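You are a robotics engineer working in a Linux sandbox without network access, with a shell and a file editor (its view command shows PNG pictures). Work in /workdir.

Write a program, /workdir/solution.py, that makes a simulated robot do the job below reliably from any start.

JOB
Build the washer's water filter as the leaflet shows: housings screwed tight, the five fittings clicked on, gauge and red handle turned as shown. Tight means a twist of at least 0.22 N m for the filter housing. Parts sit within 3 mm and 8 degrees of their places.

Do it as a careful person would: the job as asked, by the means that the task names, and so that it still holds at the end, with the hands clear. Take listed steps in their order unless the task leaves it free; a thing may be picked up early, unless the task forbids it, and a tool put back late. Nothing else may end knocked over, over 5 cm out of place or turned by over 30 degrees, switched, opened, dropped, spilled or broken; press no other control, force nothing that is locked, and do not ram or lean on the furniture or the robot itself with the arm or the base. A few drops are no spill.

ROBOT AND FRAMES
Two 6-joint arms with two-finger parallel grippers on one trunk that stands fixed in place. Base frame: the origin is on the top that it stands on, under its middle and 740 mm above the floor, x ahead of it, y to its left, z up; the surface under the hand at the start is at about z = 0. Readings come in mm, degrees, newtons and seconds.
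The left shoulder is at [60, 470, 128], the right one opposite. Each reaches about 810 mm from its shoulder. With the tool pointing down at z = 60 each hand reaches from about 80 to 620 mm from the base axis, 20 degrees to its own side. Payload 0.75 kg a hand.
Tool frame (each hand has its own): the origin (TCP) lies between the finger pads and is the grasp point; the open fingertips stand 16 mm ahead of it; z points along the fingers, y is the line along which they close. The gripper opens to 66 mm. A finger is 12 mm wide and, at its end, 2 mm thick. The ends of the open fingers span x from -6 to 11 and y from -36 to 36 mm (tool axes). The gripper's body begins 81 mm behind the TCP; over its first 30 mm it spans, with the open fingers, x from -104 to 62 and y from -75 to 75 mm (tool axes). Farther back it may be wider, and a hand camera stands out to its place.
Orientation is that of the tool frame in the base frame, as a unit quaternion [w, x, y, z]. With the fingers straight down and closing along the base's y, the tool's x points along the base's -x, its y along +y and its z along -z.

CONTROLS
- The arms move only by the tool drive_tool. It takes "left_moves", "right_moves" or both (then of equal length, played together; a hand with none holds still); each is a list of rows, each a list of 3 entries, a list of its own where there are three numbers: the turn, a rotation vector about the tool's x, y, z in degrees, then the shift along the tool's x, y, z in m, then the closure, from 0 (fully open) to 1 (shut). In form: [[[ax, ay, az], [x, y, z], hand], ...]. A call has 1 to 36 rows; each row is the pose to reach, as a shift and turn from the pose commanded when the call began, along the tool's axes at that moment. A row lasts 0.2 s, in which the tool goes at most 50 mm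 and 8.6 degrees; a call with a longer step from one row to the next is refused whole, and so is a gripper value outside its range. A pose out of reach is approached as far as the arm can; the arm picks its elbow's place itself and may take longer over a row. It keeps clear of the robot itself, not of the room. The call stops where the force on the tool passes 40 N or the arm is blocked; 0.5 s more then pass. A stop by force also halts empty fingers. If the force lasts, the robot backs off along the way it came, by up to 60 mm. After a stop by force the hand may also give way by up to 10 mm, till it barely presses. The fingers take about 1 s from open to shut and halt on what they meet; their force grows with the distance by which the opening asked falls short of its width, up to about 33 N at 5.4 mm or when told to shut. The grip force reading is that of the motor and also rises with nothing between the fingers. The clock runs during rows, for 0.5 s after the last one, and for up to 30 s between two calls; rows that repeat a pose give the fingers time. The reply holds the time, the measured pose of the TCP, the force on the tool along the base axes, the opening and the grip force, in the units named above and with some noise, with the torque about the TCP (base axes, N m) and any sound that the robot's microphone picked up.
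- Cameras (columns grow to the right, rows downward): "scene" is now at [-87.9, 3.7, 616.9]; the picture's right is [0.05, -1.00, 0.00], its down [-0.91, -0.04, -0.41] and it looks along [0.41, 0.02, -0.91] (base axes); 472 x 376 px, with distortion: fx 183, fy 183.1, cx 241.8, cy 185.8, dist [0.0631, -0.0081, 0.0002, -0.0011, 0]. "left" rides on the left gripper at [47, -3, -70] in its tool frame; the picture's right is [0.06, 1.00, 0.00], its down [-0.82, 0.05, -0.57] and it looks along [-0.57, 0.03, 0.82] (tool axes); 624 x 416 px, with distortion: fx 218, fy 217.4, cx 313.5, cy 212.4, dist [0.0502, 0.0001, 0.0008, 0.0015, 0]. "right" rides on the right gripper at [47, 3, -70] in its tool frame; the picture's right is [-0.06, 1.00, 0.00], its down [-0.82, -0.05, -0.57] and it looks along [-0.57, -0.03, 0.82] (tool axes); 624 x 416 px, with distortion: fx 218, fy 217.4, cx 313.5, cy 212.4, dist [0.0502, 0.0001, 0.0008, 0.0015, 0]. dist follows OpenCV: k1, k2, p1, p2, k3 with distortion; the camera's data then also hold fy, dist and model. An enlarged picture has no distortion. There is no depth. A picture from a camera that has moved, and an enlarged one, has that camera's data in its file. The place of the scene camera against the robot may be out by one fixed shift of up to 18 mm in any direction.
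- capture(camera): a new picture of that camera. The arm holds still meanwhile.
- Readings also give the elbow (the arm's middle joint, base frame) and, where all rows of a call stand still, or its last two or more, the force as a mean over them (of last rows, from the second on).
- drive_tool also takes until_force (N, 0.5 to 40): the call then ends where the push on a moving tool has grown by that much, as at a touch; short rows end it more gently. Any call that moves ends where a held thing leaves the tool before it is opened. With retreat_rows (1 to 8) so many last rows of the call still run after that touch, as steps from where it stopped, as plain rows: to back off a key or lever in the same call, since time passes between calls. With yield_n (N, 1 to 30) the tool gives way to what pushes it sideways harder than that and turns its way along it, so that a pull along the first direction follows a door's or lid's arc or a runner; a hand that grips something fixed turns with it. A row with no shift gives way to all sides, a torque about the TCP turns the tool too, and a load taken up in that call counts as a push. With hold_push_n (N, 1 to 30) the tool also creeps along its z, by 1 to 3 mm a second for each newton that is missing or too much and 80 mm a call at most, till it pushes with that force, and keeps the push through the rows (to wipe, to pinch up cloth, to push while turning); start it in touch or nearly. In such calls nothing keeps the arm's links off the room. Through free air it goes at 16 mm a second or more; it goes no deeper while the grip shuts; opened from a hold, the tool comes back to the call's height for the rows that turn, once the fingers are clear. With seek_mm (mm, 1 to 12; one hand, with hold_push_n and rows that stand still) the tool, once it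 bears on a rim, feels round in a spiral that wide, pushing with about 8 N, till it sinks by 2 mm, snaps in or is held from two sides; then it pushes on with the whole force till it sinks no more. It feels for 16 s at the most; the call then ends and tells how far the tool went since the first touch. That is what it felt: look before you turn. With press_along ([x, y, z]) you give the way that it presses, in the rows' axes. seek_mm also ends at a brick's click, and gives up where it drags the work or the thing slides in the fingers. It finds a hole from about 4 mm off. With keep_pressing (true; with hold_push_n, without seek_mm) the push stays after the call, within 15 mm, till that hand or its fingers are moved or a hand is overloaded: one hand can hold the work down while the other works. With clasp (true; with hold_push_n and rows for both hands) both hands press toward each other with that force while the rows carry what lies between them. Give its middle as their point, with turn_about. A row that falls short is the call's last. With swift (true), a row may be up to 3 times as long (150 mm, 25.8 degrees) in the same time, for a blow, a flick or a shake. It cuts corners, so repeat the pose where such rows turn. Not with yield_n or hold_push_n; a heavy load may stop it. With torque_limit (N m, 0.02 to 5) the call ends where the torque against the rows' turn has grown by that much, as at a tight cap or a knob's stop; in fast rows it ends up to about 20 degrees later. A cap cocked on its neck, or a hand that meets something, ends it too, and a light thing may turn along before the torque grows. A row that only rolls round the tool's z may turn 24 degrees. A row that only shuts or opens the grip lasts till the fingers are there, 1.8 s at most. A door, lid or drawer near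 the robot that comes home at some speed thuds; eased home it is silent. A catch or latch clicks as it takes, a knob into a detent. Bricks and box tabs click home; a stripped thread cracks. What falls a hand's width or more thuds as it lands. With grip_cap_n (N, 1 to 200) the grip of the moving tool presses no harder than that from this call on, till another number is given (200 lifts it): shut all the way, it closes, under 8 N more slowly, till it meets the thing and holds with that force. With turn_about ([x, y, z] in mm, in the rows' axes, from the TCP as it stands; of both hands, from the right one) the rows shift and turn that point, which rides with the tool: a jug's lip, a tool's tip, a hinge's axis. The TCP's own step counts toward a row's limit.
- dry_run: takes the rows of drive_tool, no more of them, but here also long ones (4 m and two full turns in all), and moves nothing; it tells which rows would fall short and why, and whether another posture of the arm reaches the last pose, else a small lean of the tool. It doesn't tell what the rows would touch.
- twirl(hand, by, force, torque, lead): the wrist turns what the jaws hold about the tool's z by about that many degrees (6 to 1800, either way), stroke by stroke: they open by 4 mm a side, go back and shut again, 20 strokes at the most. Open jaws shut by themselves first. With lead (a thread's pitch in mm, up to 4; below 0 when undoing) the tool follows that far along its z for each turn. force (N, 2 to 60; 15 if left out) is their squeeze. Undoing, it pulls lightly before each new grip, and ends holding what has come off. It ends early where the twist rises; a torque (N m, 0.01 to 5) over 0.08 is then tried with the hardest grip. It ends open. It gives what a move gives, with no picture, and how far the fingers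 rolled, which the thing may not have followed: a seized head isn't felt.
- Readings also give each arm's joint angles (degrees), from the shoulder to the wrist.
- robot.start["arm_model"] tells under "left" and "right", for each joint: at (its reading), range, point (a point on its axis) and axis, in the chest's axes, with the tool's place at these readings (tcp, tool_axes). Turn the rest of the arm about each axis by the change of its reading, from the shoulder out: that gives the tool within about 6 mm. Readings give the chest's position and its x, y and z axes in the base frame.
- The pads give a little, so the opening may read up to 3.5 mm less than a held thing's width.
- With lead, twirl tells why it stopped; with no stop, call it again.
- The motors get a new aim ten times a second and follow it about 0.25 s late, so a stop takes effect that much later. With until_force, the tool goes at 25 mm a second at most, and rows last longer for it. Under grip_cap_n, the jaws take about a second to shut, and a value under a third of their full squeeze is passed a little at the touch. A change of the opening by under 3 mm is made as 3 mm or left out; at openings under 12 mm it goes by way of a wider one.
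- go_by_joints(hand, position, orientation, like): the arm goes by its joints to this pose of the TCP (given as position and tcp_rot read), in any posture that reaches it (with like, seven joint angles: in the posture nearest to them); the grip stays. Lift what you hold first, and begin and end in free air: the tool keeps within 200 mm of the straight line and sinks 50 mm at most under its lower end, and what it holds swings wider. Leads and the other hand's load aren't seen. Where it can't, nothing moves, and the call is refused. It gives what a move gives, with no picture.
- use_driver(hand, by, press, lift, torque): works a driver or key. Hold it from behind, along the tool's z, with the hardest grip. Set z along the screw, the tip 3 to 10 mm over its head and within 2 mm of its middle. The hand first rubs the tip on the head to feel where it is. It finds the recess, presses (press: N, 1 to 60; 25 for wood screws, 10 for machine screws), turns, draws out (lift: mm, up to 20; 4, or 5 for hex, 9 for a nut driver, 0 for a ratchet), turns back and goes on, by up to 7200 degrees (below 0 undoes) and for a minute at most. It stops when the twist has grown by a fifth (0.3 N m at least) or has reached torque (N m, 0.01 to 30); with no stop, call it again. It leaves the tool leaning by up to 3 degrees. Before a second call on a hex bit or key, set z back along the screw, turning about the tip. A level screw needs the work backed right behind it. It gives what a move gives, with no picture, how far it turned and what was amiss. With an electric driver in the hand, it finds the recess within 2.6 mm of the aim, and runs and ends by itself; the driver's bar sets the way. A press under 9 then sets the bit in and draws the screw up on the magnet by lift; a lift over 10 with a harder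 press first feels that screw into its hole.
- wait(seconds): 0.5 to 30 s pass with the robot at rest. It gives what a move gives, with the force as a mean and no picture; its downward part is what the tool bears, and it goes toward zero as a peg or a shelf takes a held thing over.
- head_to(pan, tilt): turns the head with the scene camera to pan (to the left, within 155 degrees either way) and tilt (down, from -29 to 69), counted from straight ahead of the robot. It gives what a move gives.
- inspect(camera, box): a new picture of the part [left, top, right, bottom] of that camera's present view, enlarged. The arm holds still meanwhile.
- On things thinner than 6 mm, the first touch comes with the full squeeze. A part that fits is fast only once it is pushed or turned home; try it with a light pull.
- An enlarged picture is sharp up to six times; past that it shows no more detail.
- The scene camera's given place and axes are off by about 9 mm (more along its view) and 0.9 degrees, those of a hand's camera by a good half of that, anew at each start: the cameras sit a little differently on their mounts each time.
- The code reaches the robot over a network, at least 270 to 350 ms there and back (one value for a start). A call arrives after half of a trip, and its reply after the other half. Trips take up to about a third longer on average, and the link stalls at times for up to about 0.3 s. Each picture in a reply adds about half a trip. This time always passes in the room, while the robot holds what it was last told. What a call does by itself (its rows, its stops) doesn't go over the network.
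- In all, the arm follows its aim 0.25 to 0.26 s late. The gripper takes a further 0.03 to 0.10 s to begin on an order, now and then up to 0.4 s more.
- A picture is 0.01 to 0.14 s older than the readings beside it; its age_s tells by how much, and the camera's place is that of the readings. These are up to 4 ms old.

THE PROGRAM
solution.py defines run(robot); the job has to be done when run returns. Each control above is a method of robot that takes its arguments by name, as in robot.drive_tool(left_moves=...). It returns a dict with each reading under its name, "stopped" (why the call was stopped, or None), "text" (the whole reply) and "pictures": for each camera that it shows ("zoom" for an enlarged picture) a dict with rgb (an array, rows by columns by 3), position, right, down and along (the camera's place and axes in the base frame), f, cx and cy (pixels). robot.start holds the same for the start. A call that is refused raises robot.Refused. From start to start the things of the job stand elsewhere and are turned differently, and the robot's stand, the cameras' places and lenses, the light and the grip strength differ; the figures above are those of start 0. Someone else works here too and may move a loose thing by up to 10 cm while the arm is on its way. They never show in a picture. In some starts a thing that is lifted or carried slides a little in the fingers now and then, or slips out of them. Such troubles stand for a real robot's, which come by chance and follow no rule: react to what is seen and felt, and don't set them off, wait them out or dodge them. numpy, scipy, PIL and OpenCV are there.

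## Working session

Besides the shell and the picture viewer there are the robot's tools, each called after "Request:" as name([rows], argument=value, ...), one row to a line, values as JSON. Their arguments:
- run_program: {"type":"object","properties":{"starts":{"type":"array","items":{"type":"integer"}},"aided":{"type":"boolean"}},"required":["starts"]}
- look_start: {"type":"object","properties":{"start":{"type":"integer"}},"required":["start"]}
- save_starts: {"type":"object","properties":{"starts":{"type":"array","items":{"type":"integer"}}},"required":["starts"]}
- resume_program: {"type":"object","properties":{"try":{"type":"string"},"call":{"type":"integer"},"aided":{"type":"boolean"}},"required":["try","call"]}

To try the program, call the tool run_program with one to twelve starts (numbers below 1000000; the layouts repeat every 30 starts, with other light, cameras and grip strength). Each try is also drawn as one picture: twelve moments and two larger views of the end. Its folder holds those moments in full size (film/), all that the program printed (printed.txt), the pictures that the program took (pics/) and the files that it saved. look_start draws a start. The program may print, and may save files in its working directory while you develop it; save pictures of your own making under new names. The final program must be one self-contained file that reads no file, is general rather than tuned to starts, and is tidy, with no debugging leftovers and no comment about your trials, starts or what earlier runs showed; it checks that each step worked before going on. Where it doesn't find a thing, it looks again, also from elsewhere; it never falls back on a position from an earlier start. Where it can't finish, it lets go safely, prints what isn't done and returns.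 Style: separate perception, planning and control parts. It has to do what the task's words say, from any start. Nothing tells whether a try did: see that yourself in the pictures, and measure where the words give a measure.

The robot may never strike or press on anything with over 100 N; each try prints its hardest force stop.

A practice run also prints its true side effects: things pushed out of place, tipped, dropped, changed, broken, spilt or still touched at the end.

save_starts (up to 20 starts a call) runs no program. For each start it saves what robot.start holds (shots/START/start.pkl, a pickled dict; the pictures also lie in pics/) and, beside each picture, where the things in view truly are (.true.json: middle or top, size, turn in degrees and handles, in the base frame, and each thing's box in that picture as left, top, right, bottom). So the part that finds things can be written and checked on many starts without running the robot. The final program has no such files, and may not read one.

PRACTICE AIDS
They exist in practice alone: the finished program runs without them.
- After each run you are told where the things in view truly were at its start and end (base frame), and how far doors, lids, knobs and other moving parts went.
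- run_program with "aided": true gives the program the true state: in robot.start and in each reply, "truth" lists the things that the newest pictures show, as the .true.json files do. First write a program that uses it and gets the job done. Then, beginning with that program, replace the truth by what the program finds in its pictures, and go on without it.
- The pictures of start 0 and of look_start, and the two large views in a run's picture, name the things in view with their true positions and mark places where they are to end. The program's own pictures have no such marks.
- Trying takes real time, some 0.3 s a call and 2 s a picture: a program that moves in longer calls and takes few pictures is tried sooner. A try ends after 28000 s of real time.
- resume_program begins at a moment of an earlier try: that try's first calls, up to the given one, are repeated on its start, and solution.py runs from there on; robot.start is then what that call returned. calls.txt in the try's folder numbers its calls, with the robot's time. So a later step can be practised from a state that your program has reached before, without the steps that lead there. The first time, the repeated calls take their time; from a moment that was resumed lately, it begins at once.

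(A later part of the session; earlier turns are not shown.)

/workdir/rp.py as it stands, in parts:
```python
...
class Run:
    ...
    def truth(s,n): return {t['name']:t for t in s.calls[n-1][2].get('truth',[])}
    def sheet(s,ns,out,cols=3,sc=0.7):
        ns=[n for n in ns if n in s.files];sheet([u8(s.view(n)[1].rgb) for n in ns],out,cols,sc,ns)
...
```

```bash
cd /workdir && cat src/p_job.py
```

```text
# ======================================================================================
# Control: taking, putting down and mounting the parts
# ======================================================================================

TIGHT_TWIST, ROLL_FRICTION = 0.36, 0.07     # N m, as the motors tell them
NUDGE = (1.0, 1.0, 0.4)                     # how far work on the manifold may shift and turn it


@dataclass
class Hold:
    """A part in a hand, with its pose in the tool's frame."""
    hand: Hand
    part: Part
    grasp: Grasp
    held: np.ndarray

    def pose(self):
        return self.hand.pose() @ self.held

    def body(self):
        return self.part.kind.solids, self.pose()

    def slipped(self):
        return self.hand.reading("width") < min(self.grasp.width / 2, 8)

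    def actual_grasp(self):
        return replace(self.grasp, tool=inverse(self.held))


class Builder:
    def __init__(self, robot):
        self.link = Link(robot)
        self.calibration = Calibration(robot.start)
        self.world = World(self.calibration, self.reaches)
        self.hands = {name: Hand(self.link, self.calibration, name) for name in HANDS}
        self.eyes = Eyes(self.link, self.world, self.hands)
        self.hold = None
        DEV.attach(self)  #D

    # ---------------------------------------------------------------- getting about

    def room(self, hand):
        other = next(other for other in self.hands.values() if other is not hand)
        bodies = self.world.things() + self.world.fixtures() + arm_bodies(other.arm, other.joints(), OPEN_WIDTH)
        return Room(hand.arm, bodies)

    def travel(self, hand, T):
        load = apply(self.hold.held, self.hold.part.kind.skin) if self.hold else None
        opening = max(hand.opening, hand.reading("width"))
        hand.follow(self.room(hand).route(hand.joints(), hand.goal(T), opening, load))

    def rest_pose(self, hand):
        side = np.sign(hand.arm.shoulder[1])
        return pose((230, side * 520, 300), tool_axes(side * 15))

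    def park(self, *hands):
        for hand in hands:
            if np.linalg.norm((hand.pose() - self.rest_pose(hand))[:3, 3]) > 40:
                self.travel(hand, self.rest_pose(hand))

    def use(self, name):
        self.park(*[hand for hand in self.hands.values() if hand.name != name])
        return self.hands[name]

    def reaches(self, name, T):
        return (self.hands[name] if self.hold else self.use(name)).reaches(T)

    # ---------------------------------------------------------------- getting to know the table

    def viewpoint(self, hand, spot, back, turn, tilt, height):
        """A pose that looks at a spot from the hand's own side, moved towards the shoulder till it is free."""
        room, home = self.room(hand), unit((hand.arm.shoulder - spot) * [1, 1, 0])
        axes = tool_axes(heading(-home) + np.sign(hand.arm.shoulder[1]) * turn, tilt)
        for further, higher in itertools.product(range(0, 200, 20), (0, 40)):
            T = pose(spot + home * (back + further) + UP * (height + higher), axes)
            q = hand.arm.joints(T)
            if hand.arm.slack(q) > 8 and min(room.gaps(q, OPEN_WIDTH)) > 25:
                return T

    def calibrate(self, hand):
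        """Look at the manifold from six sides, which shows the arm's errors."""
        looks = ((110, 0, 0, 190), (110, -80, 0, 150), (60, 80, 0, 150),
                 (40, 0, 25, 150), (120, 30, -25, 170), (170, -30, 15, 150))
        for look in looks:
            T = self.viewpoint(hand, self.world.manifold()[:3, 3], *look)
            if T is not None:
                self.travel(hand, T)
                view = self.eyes.view(hand.name)
                self.eyes.sight_fingers(hand.name, view)
                self.eyes.sight_manifold(hand.name, view)
        self.calibration.refit()
        self.park(hand)

    def prepare(self):
        eyes = self.eyes
        for hand in self.hands.values():
            hand.resync()
            hand.follow([hand.goal(self.rest_pose(hand))])
        for pan, tilt in ((0, 61), (15, 69), (-15, 50)):
            self.link.call("head_to", pan=pan, tilt=tilt)
            table = eyes.table_view()
            if eyes.find_manifold("scene", table, 4.0):
                break
        else:
            raise Trouble("the manifold is not to be seen")
        eyes.find_furniture(table, 4.0)
        eyes.survey(table, 3.0)
        for hand in self.hands.values():
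            self.calibrate(hand)
        for part in self.world.parts:
            part.pose = None
        eyes.sight_manifold("scene", table)
        eyes.find_furniture(table, 1.0)
        eyes.survey(table)
        DEV.note("state", self.calibration.state)  #D

    def resurvey(self):
        self.park(*self.hands.values())
        table = self.eyes.table_view()
        self.calibration.loosen((2, 2, 1))
        self.eyes.sight_manifold("scene", table)
        self.eyes.survey(table)

    def hunt(self, kind, everywhere=False):
        """Search for a missing part with the hand cameras from all sides, first where it was lost."""
        missing, spots = len(self.world.missing(kind)), [self.world.lost_at[kind]] if kind in self.world.lost_at else []
        if everywhere:
            spots.append(self.world.manifold()[:3, 3])
            spots += [np.array([x, side * y, 0]) for side in (-1, 1) for x, y in ((450, 130), (420, 420), (60, 180))]
        for spot, (turn, leaning) in itertools.product(spots, ((0, False), (110, False), (-110, False), (30, True))):
            if len(self.world.missing(kind)) < max(missing, 1):
                return
            hand = self.use("left" if spot[1] > 0 else "right")
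            T = self.viewpoint(hand, spot, 0, turn, 0, 200)
            if T is not None:
                hand.opening = OPEN_WIDTH
                self.travel(hand, T)
                self.eyes.find_parts(hand.name, self.eyes.view(hand.name), leaning=leaning)

    # ---------------------------------------------------------------- taking and putting down

    def take(self, move):
        """Pick a part up; gives False if it has to be planned anew because the part has moved."""
        hand, part, grasp, kind = self.use(move.hand), move.part, move.grasp, move.part.kind
        away, distance = approach(kind, part.pose, grasp)

        def above(height):
            return shifted(part.pose @ grasp.tool, away * height)

        hand.opening = grasp.opening()
        self.travel(hand, above(distance))
        if not self.eyes.sight_part(hand.name, part):
            return False
        hand.line(above(distance - 15))
        hand.line(above(14))
        if not self.eyes.sight_part(hand.name, part, closely=True):
            hand.line(shifted(hand.pose(), away * (distance - 14)))
            return False
        self.pick(hand, part, grasp)
        return True

    def pick(self, hand, part, grasp):
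        """From just above a part, close in on it, grip it and lift it."""
        away, distance = approach(part.kind, part.pose, grasp)
        T = part.pose @ grasp.tool
        hand.settle(shifted(T, 7 * away), T, 1.5)
        free = hand.reading("wrist_force")[2]
        hand.advance(T)
        if hand.reading("wrist_force")[2] > free + 6:       # a fingertip bears on something
            hand.line(shifted(hand.pose(), 1.5 * UP))
        width = hand.grip(0.0)
        DEV.status(hand, "  gripped")  #D
        if not max(grasp.width - 4.5, 1.5) < width < grasp.width + 3:
            raise Trouble(f"the fingers closed to {width} mm on the {part.kind.name}")
        held = inverse(hand.pose()) @ part.pose
        held[1, 3] -= apply(held, apply(grasp.tool, PAD))[1]
        self.hold, part.pose, part.turned = Hold(hand, part, grasp, held), None, 0.0
        hand.line(shifted(hand.pose(), away * distance))
        self.check_hold()

    def check_hold(self, view=None):
        hold = self.hold
        hand, kind = hold.hand, hold.part.kind
        if hold.slipped():
            raise Trouble(f"the {kind.name} has slipped out of the fingers")
        hold.held = self.eyes.sight_held(hand.name, view or self.eyes.view(hand.name), kind, hold.held)

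    def let_go(self, opening, away, distance):
        hand, self.hold = self.hold.hand, None
        hand.withdraw(opening, away * distance)

    def put_down(self, postures, at, aside=None):
        hold = self.hold
        hand, part = hold.hand, hold.part
        planner = Planner(self.world, part, at)
        wishes = [(grasp, posture, where) for where in (aside, hand.arm.shoulder) for posture in postures
                  for grasp in (hold.actual_grasp(), hold.grasp)]
        rests = (planner.put_down(hand.name, *wish)[1] for wish in wishes)
        rest = next((T for T in rests if T is not None), None)
        if rest is None:
            raise Trouble(f"there is no room to put the {part.kind.name} down")
        away, distance = approach(part.kind, rest, hold.grasp)

        def above(height):
            return shifted(rest @ inverse(hold.held), UP * height)

        DEV.note("  put down at", rest[:3, 3], posture_of(rest))  #D
        self.travel(hand, above(distance))
        hand.line(above(20))
        self.check_hold()
        hand.settle(above(7), above(0), 2.5)
        for height in (0.5, -1.5, -3.5, -5.5, -7.5):
            hand.advance(above(height))
            DEV.status(hand, f"    lowered {height} {(hand.pose() - above(0))[:3, 3]}")  #D
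            if (hand.pose() - above(height))[2, 3] > 2.0:
                break
        part.pose = shifted(rest, (hold.pose() - rest)[:3, 3] * [1, 1, 0])
        self.let_go(hold.grasp.opening(), away, distance)
        self.eyes.sight_part(hand.name, part)

    # ---------------------------------------------------------------- mounting

    def press_down(self, hand, part, tool_at, height_now, end, entry, most):
        """Go down to the end, a fitting till it snaps, with no more force than it takes and with little before
        the entry is passed, steering against any drift. Gives the height reached."""
        heard, push, drift, height = len(self.link.sounds), 0.0, np.zeros(3), height_now()
        end -= 3.0 if part.kind in FITTINGS else 0.5
        for _ in range(40):
            try:
                hand.advance(shifted(tool_at(max(height - 3.5, end - 0.5)), -drift), push)
            except Halted:
                if height > entry - 2.5:
                    raise
            before, height = height, min(height, height_now())
            DEV.status(hand, f"    push {push} height {height:.1f} off {(hand.pose() - tool_at(height))[:2, 3]}")  #D
            if "snap" in " ".join(self.link.sounds[heard:]):
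                part.snapped = True
                return end
            entered, stuck, force = height < entry - 2.5, before - height < 1.0, hand.reading("wrist_force")
            off = (hand.pose() - tool_at(height))[:3, 3] * [1, 1, 0]
            drift = np.clip(drift + 0.7 * entered * (off - np.clip(off, -0.7, 0.7)), -4, 4)
            push += 4.0 * stuck
            strained = force[2] > most + 8 or self.hold and np.linalg.norm(force) > 34
            at_end = height < end + 2 * (part.kind in CARTRIDGES and stuck and push > 16)
            if at_end or push > (most if entered else 5.0) or strained and stuck or not hand.in_step:
                break
        return height

    def line_up(self, seat, height, offset=(0, 0)):
        """Bring the held part over its seat by sight; gives the tool's pose at any height, and the present height."""
        hold = self.hold
        hand, kind = hold.hand, hold.part.kind

        def tool_at(z):
            return M @ pose((*(seat[:2, 3] + offset), z), seat[:3, :3]) @ inverse(hold.held)

        for _ in range(4):
            view = self.eyes.view(hand.name)
            M = self.eyes.sight_manifold(hand.name, view, [hold.body()])
            if M is None:
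                raise Trouble("the manifold is not where it was")
            self.check_hold(view)
            miss = difference(hold.pose(), tool_at(height) @ hold.held)
            DEV.note("    miss", miss)  #D
            if np.linalg.norm(miss[:2]) > 25 or angle_between(hold.held[:3, 2], inverse(hold.grasp.tool)[:3, 2]) > 20:
                raise Trouble(f"the {kind.name} can't be lined up with its seat")
            if np.linalg.norm(miss[:2]) < 2.5 and miss[2] < 9 and np.linalg.norm(miss[3:]) < 2.5:
                break
            hand.line(tool_at(height + 5))
        hand.settle(tool_at(height), tool_at(height - 15))
        return tool_at, lambda: (inverse(M) @ hold.pose())[2, 3]

    def mount(self, at):
        """Set the held part on its seat and push it as far as the grip allows."""
        hold = self.hold
        hand, part, kind = hold.hand, hold.part, hold.part.kind
        cost, seat = Planner(self.world, part, at).seating(hand.name, hold.grasp)
        if cost == np.inf:
            raise Trouble(f"the hand can't reach the seat of the {kind.name}")
        over = self.world.manifold() @ shifted(seat, UP * (kind.entry - kind.home + (14 if kind is HOUSING else 22)))
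        self.travel(hand, over @ inverse(hold.held))
        entry, end, most = kind.entry, kind.home, 24.0
        if kind is COLLAR:
            entry, end, most = CUP_TOP + 1, CUP_TOP - 2.5, 4.0
        if kind is HOUSING:
            tool_at, _ = self.line_up(seat, entry + 6)
            hand.line(tool_at(CUP_TOP + 10))
            entry, end, most = CUP_TOP, THREAD_TOP, 5.0
        for offset in ((0, 0), (0, 0), (1, 0), (-1, 0), (0, 1), (0, -1)):
            tool_at, height_now = self.line_up(seat, entry + 4, offset)
            if self.press_down(hand, part, tool_at, height_now, end, entry, most) < entry - 2.5:
                break
            hand.line(tool_at(entry + 9))
        else:
            raise Trouble(f"the {kind.name} does not go onto its seat")
        part.seat = seat
        self.calibration.loosen(NUDGE)
        self.let_go(14.0 if kind is COLLAR else hold.grasp.opening(), UP, 32)

    def press_home(self, hand, part, rise):
        """Press on the top of a mounted part with the fingertips."""
        kind, M = part.kind, self.world.manifold()
        axes = tool_axes(heading(hand.pose()[:3, 1]) - 90)

        def tool_at(z):
            return pose(apply(M, (*part.seat[:2, 3], z + kind.height)) - axes @ (3.6, 0, FINGERTIP), axes)

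        start = max(kind.entry - kind.height if kind is COLLAR else 0, kind.home + max(rise, 0)) + 5
        hand.line(tool_at(start + 12))
        hand.grip(kind.press)
        hand.settle(tool_at(start), tool_at(start - 15))
        self.calibration.loosen(NUDGE)
        self.press_down(hand, part, tool_at, lambda: start + (hand.pose() - tool_at(start))[2, 3], kind.home, np.inf,
                        12.0 if kind is COLLAR else 36.0)
        hand.withdraw(kind.press, (tool_at(start + 18) - hand.pose())[:3, 3])
        hand.grip(OPEN_WIDTH)

    def level_collar(self, part, T):
        """Press a collar that hangs at T down by its high side; if that side lies on the rim, set it on anew."""
        at, uphill = tuple(part.seat[:2, 3]), unit(UP - T[2, 2] * T[:3, 2])
        hand = self.hover(part, (heading(uphill) + 90, heading(uphill) - 90))
        wall = apply(T, UP * COLLAR.height / 2) + 25 * uphill
        if wall[2] < CUP_TOP + 2:
            return self.press_home(hand, part, T[2, 3] - COLLAR.home)
        across = hand.pose()[:3, 1]
        grasp = grasp_at(COLLAR, heading(across) - 90, side=-np.sign(across @ uphill))
        part.seat, part.pose = None, pose(wall - 25 * unit(uphill * [1, 1, 0]) - UP * COLLAR.height / 2)
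        hand.opening = 13.0
        hand.line(shifted(part.pose @ grasp.tool, UP * 18))
        self.pick(hand, part, grasp)
        self.mount(at)

    def hover(self, part, yaws=SPINS):
        """Bring the best hand above a mounted part, with one of these headings."""
        planner = Planner(self.world, part, tuple(part.seat[:2, 3]))
        name = min(HANDS, key=lambda name: planner.access(name, yaws)[0])
        cost, T = planner.access(name, yaws)
        if cost == np.inf:
            raise Trouble(f"neither hand gets above the {part.kind.name}")
        hand = self.use(name)
        hand.opening = OPEN_WIDTH
        self.travel(hand, T)
        return hand

    def hand_above(self, part):
        spot = (self.world.manifold() @ part.seat)[:2, 3]
        near = [hand for hand in self.hands.values() if np.linalg.norm(hand.pose()[:2, 3] - spot) < 45]
        return near[0] if near else self.hover(part)

    def finish(self, part):
        """See that a mounted part is home, and help it there."""
        kind, at = part.kind, tuple(part.seat[:2, 3])
        for attempt in range(5):
            hand = self.hand_above(part)
            offset = self.eyes.sight_seated(hand.name, part)
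            if part.snapped:
                return
            if offset is None:
                self.world.lose(part, hand.pose()[:3, 3])
                raise Trouble(f"the {kind.name} is not on its seat")
            T = nudged(self.world.manifold() @ part.seat, offset)
            if kind is HOUSING:
                return self.screw(hand, part)
            if kind is COLLAR and offset[2] < 3.0 or kind in CARTRIDGES and offset[2] < (2.0 if attempt else 1.3):
                return
            if kind is COLLAR:
                self.level_collar(part, T)
            elif kind in HEADED and abs(offset[5]) > 6:
                part.pose, part.seat = T, None
                self.install(kind, at)
            else:
                self.press_home(hand, part, offset[2])
        raise Trouble(f"the {kind.name} does not go home")

    # ---------------------------------------------------------------- screwing

    def screw(self, hand, part):
        """Turn a housing in strokes until it is tight, and see that it has gone down all the way."""
        for _ in range(14):
            tight = self.stroke(hand, part)
            self.calibration.loosen(NUDGE)
            if tight:
                offset = self.eyes.sight_seated(hand.name, part)
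                if offset is None or offset[2] < 2.5:
                    return
                raise Trouble("the housing has jammed on its thread")
        raise Trouble("the housing does not get tight")

    def stroke(self, hand, part):
        """Grip the housing and roll the wrist as far as there is room, near the thread's end in small steps.
        Gives whether the twist has risen to that of a tight housing."""
        sense, M = hand.arm.sense, self.world.manifold()

        def tool_at(roll, rise=0.0):
            mouth = np.interp(part.turned, (0, THREAD_TURN), (THREAD_TOP, HOUSING.home))
            q = hand.arm.joints(pose(apply(M, (*part.seat[:2, 3], mouth + 79 + rise)), tool_axes(0)))
            return hand.arm.tool([*q[:5], sense * roll])

        def is_free(roll):
            return min(room.gaps(hand.arm.joints(tool_at(roll)), OPEN_WIDTH)) > 3

        room = Room(hand.arm, self.world.things(without=part) + self.world.fixtures())
        roll, last = longest_run(range(-155, 156, 10), is_free)
        if last - roll < 40:
            raise Trouble("there is no room to turn the housing")
        hand.opening = OPEN_WIDTH
        self.travel(hand, tool_at(roll, 34))
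        M = self.eyes.sight_manifold(hand.name, self.eyes.view(hand.name))
        if M is None:
            raise Trouble("the manifold is not where it was")
        hand.line(tool_at(roll, 8))
        hand.settle(tool_at(roll, 4), tool_at(roll, -4))
        hand.advance(tool_at(roll))
        if abs(hand.grip(0.0) - HOUSING.width) > 4:
            raise Trouble("the housing is not between the fingers")
        hand.way[5], twist = sense, 0.0
        while roll < last and twist < TIGHT_TWIST:
            remaining = THREAD_TURN - 10 - part.turned
            step = 1.0 if twist > 0.12 else float(np.clip(remaining, 2.0 if remaining > -50 else 4.0, 80.0))
            step = min(step, last - roll)
            roll, part.turned = roll + step, part.turned + step
            hand.advance(tool_at(roll), 8.0)
            twist = hand.reading("wrist_torque")[2] - ROLL_FRICTION
            DEV.status(hand, f"    turned {part.turned} lag {roll - sense * hand.arm.joints(hand.pose())[5]:.1f} off {(hand.pose() - tool_at(roll))[:3, 3]}")  #D
        hand.withdraw(OPEN_WIDTH, UP * 34)
        return twist >= TIGHT_TWIST

    # ---------------------------------------------------------------- the job

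    def clear_hand(self, hand, gently):
        """Leave whatever a hand was doing, with its fingers empty and clear."""
        hold = self.hold if self.hold and self.hold.hand is hand else None
        if hold and hold.slipped():
            self.world.lose(hold.part, hand.pose()[:3, 3])
            self.world.adopt(hold.part, hold.pose())
            hold = self.hold = None
        if hold and not gently:
            hand.touch_down()
            self.world.lose(hold.part, hand.pose()[:3, 3])
            hold = self.hold = None
        if not hold and hand.opening < hand.reading("width") - 1:
            hand.grip(min(OPEN_WIDTH, hand.reading("width") + 16))
        if not hand.in_step or hand.pose()[2, 3] < 200:
            hand.back_off(50)
        if hold:
            self.put_down((UPRIGHT, LYING), None, hand.arm.shoulder)

    def recover(self):
        """Get both hands empty and out of the way, and look at the table afresh."""
        self.world.setbacks += [(hand.name, hand.pose()) for hand in self.hands.values()]
        for attempt in range(4):
            try:
                for hand in self.hands.values():
                    self.clear_hand(hand, gently=attempt < 2)
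                self.resurvey()
                for kind in list(self.world.lost_at):
                    self.hunt(kind)
                return
            except Exception as trouble:
                print(f"While clearing the hands: {trouble}")
                DEV.note("TROUBLE in recover", trouble if isinstance(trouble, Trouble) else traceback.format_exc())  #D

    def install(self, kind, at):
        """Bring a loose part onto its seat, by as many moves as it takes."""
        for _ in range(12):
            if self.world.missing(kind) == self.world.loose(kind):
                self.hunt(kind, everywhere=True)
            for part in self.world.loose(kind):
                if part.pose is not None:
                    self.world.adopt(part, part.pose)
            if self.world.mounted(kind, at):
                return self.world.mounted(kind, at)
            move = plan_move(self.world, kind, at)
            DEV.note(f" move {move.part.kind.name} {move.hand} lean {move.grasp.lean} cost {move.cost:.1f} -> {move.posture}")  #D
            if not self.take(move):
                continue
            if move.posture is None:
                self.mount(at)
                return move.part
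            self.put_down([move.posture], at if move.aside is None else None, move.aside)
        raise Trouble(f"the {kind.name} does not get to its seat")

    def attempt(self, task, action):
        """Try an action up to four times, clearing up after each failure; gives whether it is done."""
        for _ in range(4):
            try:
                action()
                return True
            except Exception as trouble:
                print(f"{task}: {trouble}")
                DEV.note("TROUBLE", trouble if isinstance(trouble, Trouble) else traceback.format_exc())  #D
                self.recover()
        return False

    def complete(self, kind, at):
        DEV.note(f"== {kind.name} {at}")  #D
        return self.attempt(kind.name, lambda: self.finish(self.world.mounted(kind, at) or self.install(kind, at)))

    def build(self):
        """Work through the leaflet, leaving open any cup that lacks a part; gives the steps not done."""
        if not self.attempt("looking round", self.prepare):
            return STEPS
        undone = []
        for stage in STAGES:
            blocked = [step for step in stage if any(step[1] == at for _, at in undone)]
            failed = [step for step in stage if step not in blocked and not self.complete(*step)]
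            undone += blocked + [step for step in failed if not self.complete(*step)]
        self.attempt("clearing the hands", lambda: self.park(*self.hands.values()))
        return undone


def run(robot):
    undone = Builder(robot).build()
    print("Not done: " + ", ".join(kind.name for kind, _ in undone) if undone else "The water filter is built.")
```

```bash
cd /workdir && cat lg; ./lg 024_start46 640 690 | cut -c1-200 | head -80
```

```text
#!/bin/bash
# lg RUN from to [extra grep -v pattern]
awk -v a=$2 -v b=$3 '$1>=a && $1<=b' /workdir/runs/$1/log.txt | grep -v -E "SHORT dry_run|settle${4:+|$4}" | cut -c1-${W:-160}
 641     part [(625, 0.66, 0.73)] [ 3.28 -1.88  0.24 -0.05  0.29  0.  ] err [ 3.   0.2 -2.4] tilt 90/89
 659  move outlet coupling right lean -42 cost 10.4 -> 0
 662     part [(492, 0.53, 0.61)] [ 2.9  -0.33 -1.07  0.22 -0.39 -0.  ] err [ 5.3 -1.7 -2.8] tilt 90/90
 665     part [(242, 0.35, 0.34)] [ 0.13  0.69 -0.04  0.    0.04 -0.  ] err [ 5.5 -1.8 -2.1] tilt 90/90
 665     searched 242 0.35 0.34 [ 0.13  0.69 -0.04  0.    0.04 -0.  ] err [ 5.5 -1.8 -2.1] tilt 90/90
 665 TROUBLE the outlet coupling is not where it was
 670    MOVED outlet coupling [29.0, -154.0, 13.0] tilt 90 by 999
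 678     manifold scene 0.86 331 px 13 [ 0.04  0.18 -0.14  0.12  0.01 -0.03]
 678     found outlet coupling 90 [  31. -153.   12.] 561 0.61 0.73 err [ 2.4  0.6 -0.8] tilt 90/89
 689  move outlet coupling right lean 48 cost 10.7 -> 0
```

```bash
cd /workdir && ./lg 024_start46 1110 1160 | cut -c1-200 | head -90; grep -E "TROUBLE|MOVED|!!.*stopped|SHORT|Error" runs/024_start*/log.txt | cut -c10-170
```

```text
1110     push 4.0 height 35.2 off [-0.05  0.13] F [-0.3, -1.8, 9.9] Tz -0.02 w 33.3 33.1
1111     push 8.0 height 34.4 off [ 0.15 -0.07] F [0.8, 2.7, 18.9] Tz 0.06 w 33.3 33.1
1115     manifold right 0.85 139 px 5 [ 0.05  0.14 -0.57  0.11  0.08  0.02]
1115     seated 0.77 63 [-0.3  -0.27  1.56 -0.51 -0.25 -0.  ] -0.08 TRUE xy [0.5 0.6] z [34.0, 126.0] yaw 168 tilt 1 mani [169.0, -67.0] 103.0
1121     push 0.0 height 39.8 off [-0.46 -0.22] F [-0.2, 1.3, 3.3] Tz 0.04 w 22.4 0.1
1122     push 0.0 height 36.9 off [-0.23 -0.  ] F [0.8, 1.4, 4.3] Tz 0.0 w 22.4 0.2
1123     push 0.0 height 34.9 off [-0.32  0.11] F [0.1, 1.6, 8.0] Tz 0.04 w 22.4 0.9
1124     push 0.0 height 34.9 off [-0.32  0.11] F [0.0, 0.7, 9.2] Tz 0.02 w 22.4 0.3
1125     push 4.0 height 34.9 off [-0.32  0.01] F [0.7, -3.5, 10.4] Tz 0.0 w 22.4 0.5
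1126     push 8.0 height 34.9 off [-0.32 -0.09] F [2.5, 3.4, 19.5] Tz -0.02 w 22.6 0.9
1127     push 12.0 height 34.8 off [-0.12 -0.76] F [1.7, 3.6, 22.9] Tz 0.02 w 22.6 0.6
1128     push 16.0 height 34.8 off [-0.23 -0.97] F [2.4, 2.8, 24.8] Tz 0.02 w 22.6 1.1
1132     manifold right 0.85 157 px 5 [-0.06  0.03 -0.81  0.11  0.07 -0.01]
1132     seated 0.71 55 [-0.46 -0.21 -0.09 -0.08 -0.36  0.  ] -0.08 TRUE xy [-0.5  0.9] z [34.0, 126.0] yaw 168 tilt 0 mani [169.0, -67.0] 103.0
1132 == resin cartridge (88.0, 28.0)
1132  move resin cartridge right lean 0 cost 5.1 -> None
1135     part [(1611, 0.72, 0.69)] [-4.49  1.29  2.19 -0.25  0.31 -1.16] err [0.7 0.8 1.1] tilt 0/0
1138     part [(1689, 0.66, 0.63)] [ 0.1   0.04  2.07 -0.16  0.21 -0.78] err [0.9 1.  3.2] tilt 0/0
1141   gripped F [18.9, 16.0, 1.0] Tz -0.06 w 33.3 33.1
1143    MOVED resin cartridge [452.0, -63.0, 18.0] tilt 90 by 84
1143     held 0.0 0 [ 0.03  0.08 -0.08 -0.    0.   -0.  ] g [ 3.35 -0.03 80.89]
1144    !! drive_tool stopped in row 1 (right hand): the held thing left the tool; the commanded pose is now the measured one None
1144 TROUBLE stopped in row 1 (right hand): the held thing left the tool; the commanded pose is now the measured one
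1145    !! SHORT drive_tool (row 3: the arm is stretched; short by 9.0 mm and 0.0 degrees)
1157     manifold scene 0.89 249 px 12 [-0.44  0.12 -0.22  0.05  0.03 -0.22]
1157     found resin cartridge 90 [457. -63.  15.] 2768 0.64 0.64 err [ 4.8 -0.3 -2.6] tilt 90/90
start39/log.txt: 980    !! drive_tool stopped in row 2 (left hand): the force on the tool passed its limit at 40 N (the readings are from after the stop); the co
start46/log.txt: 515    MOVED pressure gauge [367.0, -274.0, 18.0] tilt 6 by 83
start46/log.txt: 517    MOVED pressure gauge [368.0, -273.0, 17.0] tilt 0 by 23
start46/log.txt: 665 TROUBLE the outlet coupling is not where it was
start46/log.txt: 670    MOVED outlet coupling [29.0, -154.0, 13.0] tilt 90 by 999
start46/log.txt:1143    MOVED resin cartridge [452.0, -63.0, 18.0] tilt 90 by 84
start46/log.txt:1144    !! drive_tool stopped in row 1 (right hand): the held thing left the tool; the commanded pose is now the measured one None
start46/log.txt:1144 TROUBLE stopped in row 1 (right hand): the held thing left the tool; the commanded pose is now the measured one
start46/log.txt:1145    !! SHORT drive_tool (row 3: the arm is stretched; short by 9.0 mm and 0.0 degrees)
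start61/log.txt: 605    MOVED sealing collar [293.0, 189.0, 5.0] tilt 0 by 55
start62/log.txt: 296    MOVED pressure gauge [466.0, -364.0, 17.0] tilt 1 by 69
start63/log.txt: 614    !! drive_tool stopped in row 5 (right hand): the held thing left the tool; the commanded pose is now the measured one None
start63/log.txt: 614 TROUBLE stopped in row 5 (right hand): the held thing left the tool; the commanded pose is now the measured one
start63/log.txt: 618    MOVED pressure gauge [256.0, -316.0, 17.0] tilt 0 by 999
start63/log.txt: 965    !! drive_tool stopped in row 6 (left hand): the held thing left the tool; the commanded pose is now the measured one None
start63/log.txt: 965 TROUBLE stopped in row 6 (left hand): the held thing left the tool; the commanded pose is now the measured one
start63/log.txt: 970    MOVED carbon cartridge [309.0, -87.0, 18.0] tilt 90 by 999
start63/log.txt:1367    !! drive_tool stopped in row 6 (left hand): the held thing left the tool; the commanded pose is now the measured one None
start63/log.txt:1367 TROUBLE stopped in row 6 (left hand): the held thing left the tool; the commanded pose is now the measured one
start63/log.txt:1371    MOVED filter housing [530.0, 328.0, 27.0] tilt 90 by 202
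start63/log.txt:1542    !! drive_tool stopped in row 6 (right hand): the held thing left the tool; the commanded pose is now the measured one None
start63/log.txt:1542 TROUBLE stopped in row 6 (right hand): the held thing left the tool; the commanded pose is now the measured one
start63/log.txt:1547    MOVED filter housing [387.0, 8.0, 27.0] tilt 90 by 157
```

```bash
cd /workdir && cat rp.py | head -70; sed -n 1132,1147p runs/024_start46/calls.txt | cut -c1-260
```

```text
# replay helper: R=Run('017_start0'); R.view(n) -> (name, View, calibration, readings)
from dev import *
import os,re
from PIL import Image
START=pickle.load(open('/workdir/shots/0/start.pkl','rb'))
class Run:
    def __init__(s,name):
        s.d='/workdir/runs/'+name;s.calls,s.snaps=pickle.load(open(s.d+'/log.pkl','rb'))
        fs=sorted((int(f.split('_')[0]),f) for f in os.listdir(s.d+'/pics') if f.endswith('.png') and not f.startswith('000'))
        ns=[i+1 for i,c in enumerate(s.calls) if c[3] is not None]
        s.files=dict(zip(ns,[f for _,f in fs[-len(ns):]]));s.first=s.snaps[min(s.snaps)]
    def snap(s,n): return s.snaps[max([k for k in s.snaps if k<=n] or [min(s.snaps)])]
    def cal(s,n):
        C=Calibration(START);C.nominal=s.first['nominal'];C.state=s.calls[n-1][3].copy();C.covariance=s.snap(n)['cov'].copy();return C
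    def readings(s,n): return next(s.calls[i][2] for i in range(n-1,-1,-1) if 'left_position' in s.calls[i][2])
    def view(s,n):
        f=s.d+'/pics/'+s.files[n];p=json.load(open(f[:-3]+'json'));p['rgb']=np.array(Image.open(f).convert('RGB'))
        name=s.calls[n-1][1]['camera'];return name,View(p,s.first['balance'][name])
    def eyes(s,n):
        C=s.cal(n);W=World(C,lambda *a:True);S=s.snap(n);W.leaflet=S['leaflet'];W.table=S.get('table')
        for p,(a,b,*_) in zip(W.parts,S['parts']): p.pose,p.seat=a,b
        class L: readings=s.readings(n)
        L.robot=type('R',(),dict(start=START))
        E=Eyes(L,W,{h:Hand(L,C,h) for h in HANDS});E.balance=s.first['balance']
        E.view=lambda name,box=None: s.view(n)[1]
        return E
    def truth(s,n): return {t['name']:t for t in s.calls[n-1][2].get('truth',[])}
    def sheet(s,ns,out,cols=3,sc=0.7):
        ns=[n for n in ns if n in s.files];sheet([u8(s.view(n)[1].rgb) for n in ns],out,cols,sc,ns)
DEV.note=lambda *a: print(*a)
1132 1176.6 s capture
1133 1182.0 s drive_tool
1134 1185.5 s drive_tool
1135 1185.8 s capture
1136 1187.5 s drive_tool
1137 1189.2 s drive_tool
1138 1189.5 s capture
1139 1191.6 s drive_tool
1140 1193.0 s drive_tool
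1141 1194.6 s drive_tool
1142 1196.6 s drive_tool
1143 1196.9 s capture
1144 1198.4 s drive_tool
1145 1199.9 s drive_tool
1146 1200.9 s go_by_joints
1147 1205.8 s drive_tool
```

```bash
cd /workdir && cat src/k_drive.py
```

```text
# ======================================================================================
# Control: moving one hand accurately with soft, sticky joints
# ======================================================================================

JOINT_STIFFNESS = np.array([43.0, 265.0, 227.0, 10.0, 37.0, 12.0])      # N m per radian


def joint_sag(q):
    """How far beyond its command each joint hangs, in the middle of its friction band."""
    return gravity_load(q) * [0, 1.27, 0.35, 0.6, 0.4, 0]


def joint_friction(q):
    """Half the width of each joint's friction band."""
    return np.array([0.2, 0.35, 0.55, 0.12, 0.25, 0.3]) + np.abs(gravity_load(q)) * [0, 0.65, 0, 0, 0, 0]


class Halted(Trouble):
    """The robot ended a move early."""


class Link:
    """The connection to the robot, with its latest readings and the sounds heard."""

    def __init__(self, robot):
        self.robot, self.readings, self.sounds = robot, robot.start, []

    def call(self, control, **arguments):
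        try:
            reply = getattr(self.robot, control)(**arguments)
        except self.robot.Refused as refusal:
            raise Trouble(f"{control} was refused: {refusal}") from None
        if "left_position" in reply:
            self.readings = reply
        if reply.get("heard"):
            self.sounds.append(str(reply["heard"]))
        DEV.record(control, arguments, reply)  #D
        return reply


class Hand:
    """Drives one arm in true poses: the calibration, the joints' sag and their friction are allowed for."""

    def __init__(self, link, calibration, name):
        self.link, self.calibration, self.name = link, calibration, name
        self.arm = calibration.arms[name]
        self.command, self.opening, self.in_step = self.joints(), OPEN_WIDTH, False
        self.way, self.trim = np.zeros(6), np.zeros(6)

    def reading(self, key):
        return self.link.readings[f"{self.name}_{key}"]

    def joints(self):
        q = self.arm.joints(tool_reading(self.link.readings, self.name))
        return np.delete(self.reading("joint angles"), 2) if q is None else q

    def pose(self):
        return self.calibration.true_tool(self.name, tool_reading(self.link.readings, self.name))

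    def goal(self, T):
        q = self.calibration.read_joints(self.name, T)
        if self.arm.slack(q) < -6:
            raise Trouble("a pose is out of reach")
        return q

    def moves(self, steps):
        """The rows for steps [shift, turn] from the commanded pose, along the tool's axes."""
        closure = 1 - self.opening / OPEN_WIDTH
        return {self.name + "_moves": [[step[3:].tolist(), (step[:3] / 1000).tolist(), closure] for step in steps]}

    def reaches(self, T):
        """Ask the robot whether it would let the hand get to a pose and a little beyond."""
        q = self.calibration.read_joints(self.name, shifted(T, -3 * UP)) + [0, 0, 1, 0, 0, 0]
        path = [*np.linspace(self.command, high_posture(q), 17)[1:], *np.linspace(high_posture(q), q, 13)[1:]]
        steps = [np.zeros(6)]
        for q in path:
            step = difference(self.arm.tool(q), self.arm.tool(self.command))
            twin = step - np.concatenate([np.zeros(3), 360 * unit(step[3:])])
            steps.append(min(step, twin, key=lambda option: np.linalg.norm(option - steps[-1])))
        return "fall short" not in self.link.call("dry_run", **self.moves(steps[1:]))["text"]

    def rows(self, steps, **options):
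        reply = self.link.call("drive_tool", **self.moves(steps), **options)
        if reply["stopped"] or "out of reach" in reply["text"]:
            self.command, self.in_step = self.joints(), False
            raise Halted(reply["stopped"] or "a pose was out of reach")

    def send(self, corners, stride=35.0, turn=8.0):
        """Play joint commands from the present one through the corners, in steps that fit into rows."""
        commands = [self.command]
        for corner in corners:
            count = 1
            while True:
                line = np.linspace(commands[-1], corner, count + 1)
                poses = [self.arm.tool(q) for q in line]
                moves = np.array([difference(b, a) for a, b in zip(poses, poses[1:])]).reshape(-1, 2, 3)
                excess = (np.linalg.norm(moves, axis=2) / [stride, turn]).max()
                if excess <= 1:
                    break
                count = max(count + 1, int(count * excess))
            commands += list(line[1:])
        size = min(36, int(165 / turn))
        for first in range(1, len(commands), size):
            chunk, origin = commands[first:first + size], self.arm.tool(self.command)
            self.rows([difference(self.arm.tool(q), origin) for q in chunk])
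            self.command = chunk[-1]

    def resync(self):
        """Make the robot's commanded pose known again; the hand must be in free air."""
        command = self.joints() - joint_sag(self.joints())
        T = self.arm.tool(command)
        x, y, z, w = Rotation.from_matrix(T[:3, :3]).as_quat()
        self.link.call("go_by_joints", hand=self.name, position=T[:3, 3].tolist(), orientation=[w, x, y, z],
                       like=np.insert(command, 2, 0.0).tolist())
        self.command, self.in_step = command, True

    def aim(self, q):
        """The command that holds the joints at q, each at the point of moving on in its way."""
        return q - joint_sag(q) + self.way * joint_friction(q) + self.trim

    def head_for(self, travel):
        self.way, self.trim = np.sign(travel) * (np.abs(travel) > 0.1), np.zeros(6)

    def follow(self, corners):
        """Pass through corners in joint space, pausing at each so that it isn't cut."""
        commands = []
        for before, q in zip([self.joints()] + corners, corners):
            self.head_for(q - before)
            commands += [self.aim(before), self.aim(q), self.aim(q)]
        self.send(commands[:-1])
        if corners and np.abs(self.joints() - corners[-1]).max() > 4:
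            self.in_step = False
            raise Trouble("the arm did not arrive")

    def line(self, T, stride=12.0):
        """Go straight to a pose nearby."""
        start = self.pose()
        step = difference(T, start)
        shares = np.linspace(0, 1, 2 + int(np.linalg.norm(step[:3]) / stride))
        path = [self.goal(nudged(start, share * step)) for share in shares]
        commands = []
        for before, q in zip(path, path[1:]):
            self.head_for((q - before) * len(path))
            commands += [self.aim(q)] if commands else [self.aim(before), self.aim(q)]
        self.send(commands)

    def settle(self, T, onward, tolerance=0.7):
        """Come to rest just at T, each joint arriving in the way in which it goes on towards the onward pose."""
        goal = self.goal(T)
        travel = (self.goal(onward) - goal) / np.linalg.norm((onward - T)[:3, 3])
        self.way, self.trim = np.where(travel < 0, -1.0, 1.0), np.zeros(6)
        run_up = self.way * np.maximum(5 * np.abs(travel), [0.3, 0.4, 0.5, 0.5, 0.5, 0.7])
        for _ in range(5):
            end = self.aim(goal)
            back = end - run_up - 2 * self.way * joint_friction(goal)
            self.send([back, back, end - run_up, end - run_up / 2, end])
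            miss = goal - self.joints()
            error = (self.pose() - T)[:3, 3]
            DEV.note("      settle", error, miss)  #D
            if np.linalg.norm(error * [1, 1, 0.3]) < tolerance and np.abs(miss).max() < 1.0:
                break
            self.trim += 0.5 * np.clip(miss, -1.5, 1.5)

    def advance(self, T, push=0.0, stride=3.0):
        """Go on from where the hand settled, pressing down with so many newtons where it is held up."""
        q = self.goal(T)
        torques = np.degrees(self.arm.jacobian(q)[2]) * -push / 1000
        self.send([self.aim(q) + np.degrees(torques / JOINT_STIFFNESS)], stride)

    def grip(self, opening):
        self.opening = opening
        self.send([self.command])
        return self.reading("width")

    def withdraw(self, opening, offset):
        """Stop pressing, set the fingers and move away."""
        if self.in_step:
            self.head_for(np.zeros(6))
            self.send([self.aim(self.joints())])
        if opening != self.opening:
            self.grip(opening)
        if self.in_step:
            self.line(shifted(self.pose(), offset))
        else:
            self.back_off(np.linalg.norm(offset))

    def vertical(self, height):
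        up = self.pose()[:3, :3].T @ UP
        return [np.concatenate([up * z, np.zeros(3)]) for z in np.linspace(0, height, 2 + int(abs(height) / 12))[1:]]

    def back_off(self, height):
        """Rise without knowing the commanded pose."""
        with contextlib.suppress(Halted):
            self.rows(self.vertical(height))
        self.resync()

    def touch_down(self):
        """Go straight down until something is touched."""
        self.in_step = False
        with contextlib.suppress(Halted):
            self.rows(self.vertical(-min(self.pose()[2, 3], 400)), until_force=8)
```

```bash
cd /workdir && python3 -c "
from rp import *
R=Run('024_start46')
R.sheet([1135,1138,1143],'v/a.png',3,0.7)
for n in range(1133,1146):
    c=R.calls[n-1]; r=c[2]
    print(n,c[0],r.get('right_position'),r.get('right_wrist_force'),r.get('right_width'),r.get('right_joint angles'),r.get('heard'))
print(R.truth(1138).get('resin cartridge'))
print(R.truth(1143).get('resin cartridge'))
"

```

```text
1133 drive_tool [385.9, -66.2, 212.8] [-10.8, -13.3, -7.5] 51.0 [52.3, 31.3, 0.0, 47.6, -3.2, 96.0, 94.3] None
1134 drive_tool [511.6, -130.7, 122.5] [-10.8, -7.9, -1.3] 51.0 [38.1, 50.6, 0.0, 29.9, -3.4, 99.7, 142.5] None
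1135 capture None None None None None
1136 drive_tool [506.3, -128.4, 108.8] [21.2, 15.8, 4.2] 51.0 [38.6, 49.1, 0.0, 35.4, -3.4, 96.1, 144.0] None
1137 drive_tool [507.3, -129.8, 90.2] [0.8, 0.5, 3.1] 51.0 [38.4, 48.7, 0.0, 39.7, -3.3, 92.4, 143.8] None
1138 capture None None None None None
1139 drive_tool [507.9, -128.4, 84.2] [20.5, 15.2, 2.0] 51.0 [38.5, 49.6, 0.0, 39.2, -3.3, 92.2, 144.7] None
1140 drive_tool [508.3, -129.0, 79.5] [20.2, 15.3, 1.4] 51.0 [38.4, 49.4, 0.0, 40.5, -3.3, 91.0, 144.9] None
1141 drive_tool [508.0, -129.5, 77.6] [18.9, 16.0, 1.0] 33.3 [38.4, 49.1, 0.0, 41.3, -3.3, 90.5, 145.1] None
1142 drive_tool [507.9, -128.5, 129.8] [-16.7, -12.5, -4.7] 26.4 [38.5, 51.4, 0.0, 26.9, -3.5, 102.3, 144.7] None
1143 capture None None None None None
1144 drive_tool [507.8, -128.4, 135.1] [-14.3, -12.5, -3.9] 0.0 [38.5, 51.5, 0.0, 25.7, -3.4, 103.1, 144.7] None
1145 drive_tool [505.3, -129.2, 157.2] [-4.0, -2.8, 0.6] 0.0 [38.6, 55.6, 0.0, 13.3, -3.5, 111.2, 144.5] None
{'name': 'resin cartridge', 'centre': [509.0, -126.0, 46.0], 'size': [35.0, 35.0, 92.0], 'yaw': 59.0, 'tilt': 0, 'foot_top_z': [0.0, 92.0]}
{'name': 'resin cartridge', 'centre': [452.0, -63.0, 18.0], 'size': [35.0, 35.0, 92.0], 'yaw': 42.0, 'tilt': 90, 'foot_top_z': [-3.0, 40.0]}
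```

```bash
cd /workdir && cat endcheck.py; python3 endcheck.py '02[134]' 14; cat x/devlog.py
```

```text
from rp import *
import glob
HOME={'collar':38.5,'housing':89.2,'cartridge':80.2,'coupling':59.3,'handle':53,'cap':48,'gauge':55}
rows=[]
for d in sorted(glob.glob('runs/'+sys.argv[1]+'_*')):
    if not os.path.exists(d+'/log.pkl'): continue
    R=Run(d[5:]);last={};mani=None
    for n,c in enumerate(R.calls):
        tr=c[2].get('truth') if c[3] is not None else None
        if not tr: continue
        m=[t for t in tr if 'manifold' in t['name']]
        if not m: continue
        M=inverse(pose((*m[0]['centre'][:2],0),rot_z(m[0]['yaw'])))
        for t in tr:
            k=t['name'].split()[-1]
            if k not in HOME: continue
            p=apply(M,t['centre']);seats=[at for kind,at in STEPS if kind is KIND[t['name']]]
            at=min(seats,key=lambda a:np.linalg.norm(p[:2]-a))
            if np.linalg.norm(p[:2]-at)<8 and p[2]>30: last[k,at]=(p-(*at,HOME[k]),t['tilt'],n+1)
    if len(last)<14: print(d,'only',len(last))
    for (k,at),(e,tilt,n) in last.items(): rows.append((k,np.linalg.norm(e),tilt,e,d[5:],at,n))
for k in HOME:
    r=[x for x in rows if x[0]==k];print(k,len(r),'dist',np.percentile([x[1] for x in r],[50,90,100]),'tilt',np.percentile([x[2] for x in r],[50,90,100]),'z',np.percentile([x[3][2] for x in r],[50,90,100]))
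for x in sorted(rows,key=lambda x:-x[1])[:int(sys.argv[2])]: print(x[0],round(x[1],1),*x[2:])
collar 102 dist [0.95 1.56 2.47] tilt [0. 0. 0.] z [0.5 0.5 0.5]
housing 102 dist [0.55 1.03 1.75] tilt [0. 0. 0.] z [-0.2 -0.2 -0.2]
cartridge 102 dist [1.25 1.94 3.25] tilt [  1.   2. 180.] z [-0.2  0.8  1.8]
coupling 68 dist [0.91 1.45 1.86] tilt [0. 0. 0.] z [-0.3  0.7  0.7]
handle 34 dist [0.65 1.   1.31] tilt [0. 0. 0.] z [0. 0. 0.]
cap 34 dist [0.55 0.8  1.  ] tilt [0. 0. 0.] z [0. 0. 0.]
gauge 34 dist [0.65 0.99 1.14] tilt [0. 0. 0.] z [0. 0. 0.]
cartridge 3.2 3 [1.61 2.7  0.8 ] 023_start42 (-88.0, 28.0) 1634
collar 2.5 0 [1.64 1.78 0.5 ] 021_start16 (-88.0, 28.0) 1586
cartridge 2.4 2 [2.24 0.21 0.8 ] 023_start42 (88.0, 28.0) 1634
cartridge 2.4 2 [-2.  -1.   0.8] 024_start49 (-88.0, 28.0) 1253
cartridge 2.3 1 [-0.62  2.04  0.8 ] 023_start40 (88.0, 28.0) 1806
cartridge 2.2 2 [1.82 0.94 0.8 ] 023_start34 (88.0, 28.0) 2177
cartridge 2.1 1 [ 0.67  2.02 -0.2 ] 021_start16 (-88.0, 28.0) 1586
cartridge 2.1 2 [ 1.98 -0.05  0.8 ] 021_start9 (0.0, 28.0) 1719
cartridge 2.1 1 [-1.02  0.05  1.8 ] 024_start45 (0.0, 28.0) 1473
cartridge 2.1 0 [ 0.06  2.06 -0.2 ] 024_start60 (88.0, 28.0) 1241
collar 2.1 0 [ 0.  -2.   0.5] 023_start37 (-88.0, 28.0) 1472
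cartridge 1.9 2 [ 1.67 -0.59  0.8 ] 023_start31 (0.0, 28.0) 1379
cartridge 1.9 0 [ 0.49 -0.54  1.8 ] 024_start38 (88.0, 28.0) 1189
cartridge 1.9 0 [ 1.46  1.24 -0.2 ] 023_start34 (0.0, 28.0) 2177
import pickle, time, traceback
np.set_printoptions(suppress=True, precision=2, linewidth=220)
class Dev:
    def __init__(s): s.out=None;s.calls=[];s.truth=[];s.b=None;s.n=0;s.snaps={};s.real={};s.t=time.time();s.cpu=time.process_time();s.said=set()
    def attach(s,b): s.b=b;s.out=open('log.txt','w');s.truth=list(b.link.robot.start.get('truth') or []);s.all={};s.mani=None;s.keep(s.truth)
    def keep(s,truth):
        for t in truth:
            if t['name']=='filter manifold': s.mani=t
    def note(s,*a):
        if s.out: print('%4d'%s.n,*a,file=s.out,flush=True)
        if s.b and isinstance(a[0],str) and a[0].startswith(('==',' move')): s.snap()
    def snap(s,a_save=False):
        b=s.b;C=b.calibration
        s.snaps[s.n]=dict(state=C.state.copy(),cov=C.covariance.copy(),parts=[(p.pose,p.seat,{k:v for k,v in vars(p).items() if k!='kind'}) for p in b.world.parts],table=b.world.table,leaflet=b.world.leaflet,hands={h:(H.command.copy(),H.opening) for h,H in b.hands.items()},readings={k:v for k,v in b.link.readings.items() if k not in('pictures','truth')},balance=b.eyes.balance,nominal=C.nominal)
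        if a_save: s.save()
    def save(s): pickle.dump((s.calls,s.snaps),open('log.pkl','wb'))
    def record(s,c,k,r):
        s.n+=1;now=time.time();cpu=time.process_time();s.real[c]=s.real.get(c,0)+now-s.t-(cpu-s.cpu);s.real['cpu']=s.real.get('cpu',0)+cpu-s.cpu;s.t,s.cpu=now,cpu
        if r.get('truth') and r.get('pictures') and s.snaps: s.moved(r['truth'])
        if r.get('truth') and r.get('pictures'): s.truth=r['truth'];s.keep(s.truth)
        s.calls.append((c,{a:b for a,b in k.items() if 'moves' not in a},{a:b for a,b in r.items() if a not in('pictures','text')},s.b.calibration.state.copy() if s.b and r.get('pictures') else None))
        if r.get('stopped') or r.get('heard'): s.note('   !!',c,r.get('stopped'),r.get('heard'))
        if c!='dry_run' and 'out of reach' in r['text']: s.note('   !! SHORT',c,r['text'][r['text'].find('(row'):][:120])
    def moved(s,truth):
        W=s.b.world;M=W.manifold()
        known=[(p.kind,p.kind.middle(p.pose if p.seat is None else M@p.seat)) for p in W.parts if p.pose is not None or p.seat is not None]+[(MANIFOLD,M[:3,3])]
        if s.b.hold: known.append((s.b.hold.part.kind,s.b.hold.part.kind.middle(s.b.hold.pose())))
        for t in truth:
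            d=min([np.linalg.norm((m-t['centre'])[:2]) for k,m in known if k.name.split()[0] in t['name'] and k.name.split()[-1] in t['name']]+[999])
            key=(t['name'],*(np.array(t['centre'])//8))
            if d>22 and 'leaflet' not in t['name'] and key not in s.said: s.said.add(key);s.note('   MOVED',t['name'],t['centre'],'tilt',t['tilt'],'by',round(d))
    def named(s,kind): return [t for t in s.truth if kind.name.split()[0] in t['name'] and kind.name.split()[-1] in t['name']]
    def error(s,kind,T):
        m=kind.middle(T);c=s.named(kind)
        if not c: return ''
        t=min(c,key=lambda t:np.linalg.norm(m-t['centre']));return 'err %s tilt %s/%d'%((m-t['centre']).round(1),t['tilt'],angle_between(T[:3,2],UP))
    def found(s,part,f):
        if not s.snaps or part.kind in s.b.world.lost_at or askew(part.pose) or f.score<0.5: s.note('    found',part.kind.name,posture_of(part.pose),part.kind.middle(part.pose).round(),round(f.area),round(float(f.share),2),round(f.score,2),s.error(part.kind,part.pose))
    def seated(s,part):
        c=s.named(part.kind)
        if not c or not s.mani: return ''
        M=inverse(pose((*s.mani['centre'][:2],0),rot_z(s.mani['yaw'])));t=min(c,key=lambda t:np.linalg.norm(apply(M,t['centre'])[:2]-part.seat[:2,3]))
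        return 'TRUE xy %s z %s yaw %d tilt %d mani %s %s'%((apply(M,t['centre'])[:2]-part.seat[:2,3]).round(1),t['foot_top_z'],wrap(t['yaw']-s.mani['yaw']),t['tilt'],s.mani['centre'][:2],s.mani['yaw'])
    def status(s,H,tag): s.note(tag,'F',H.reading('wrist_force'),'Tz',H.reading('wrist_torque')[2],'w',H.reading('width'),H.reading('gripper_force'))
DEV=Dev()
```

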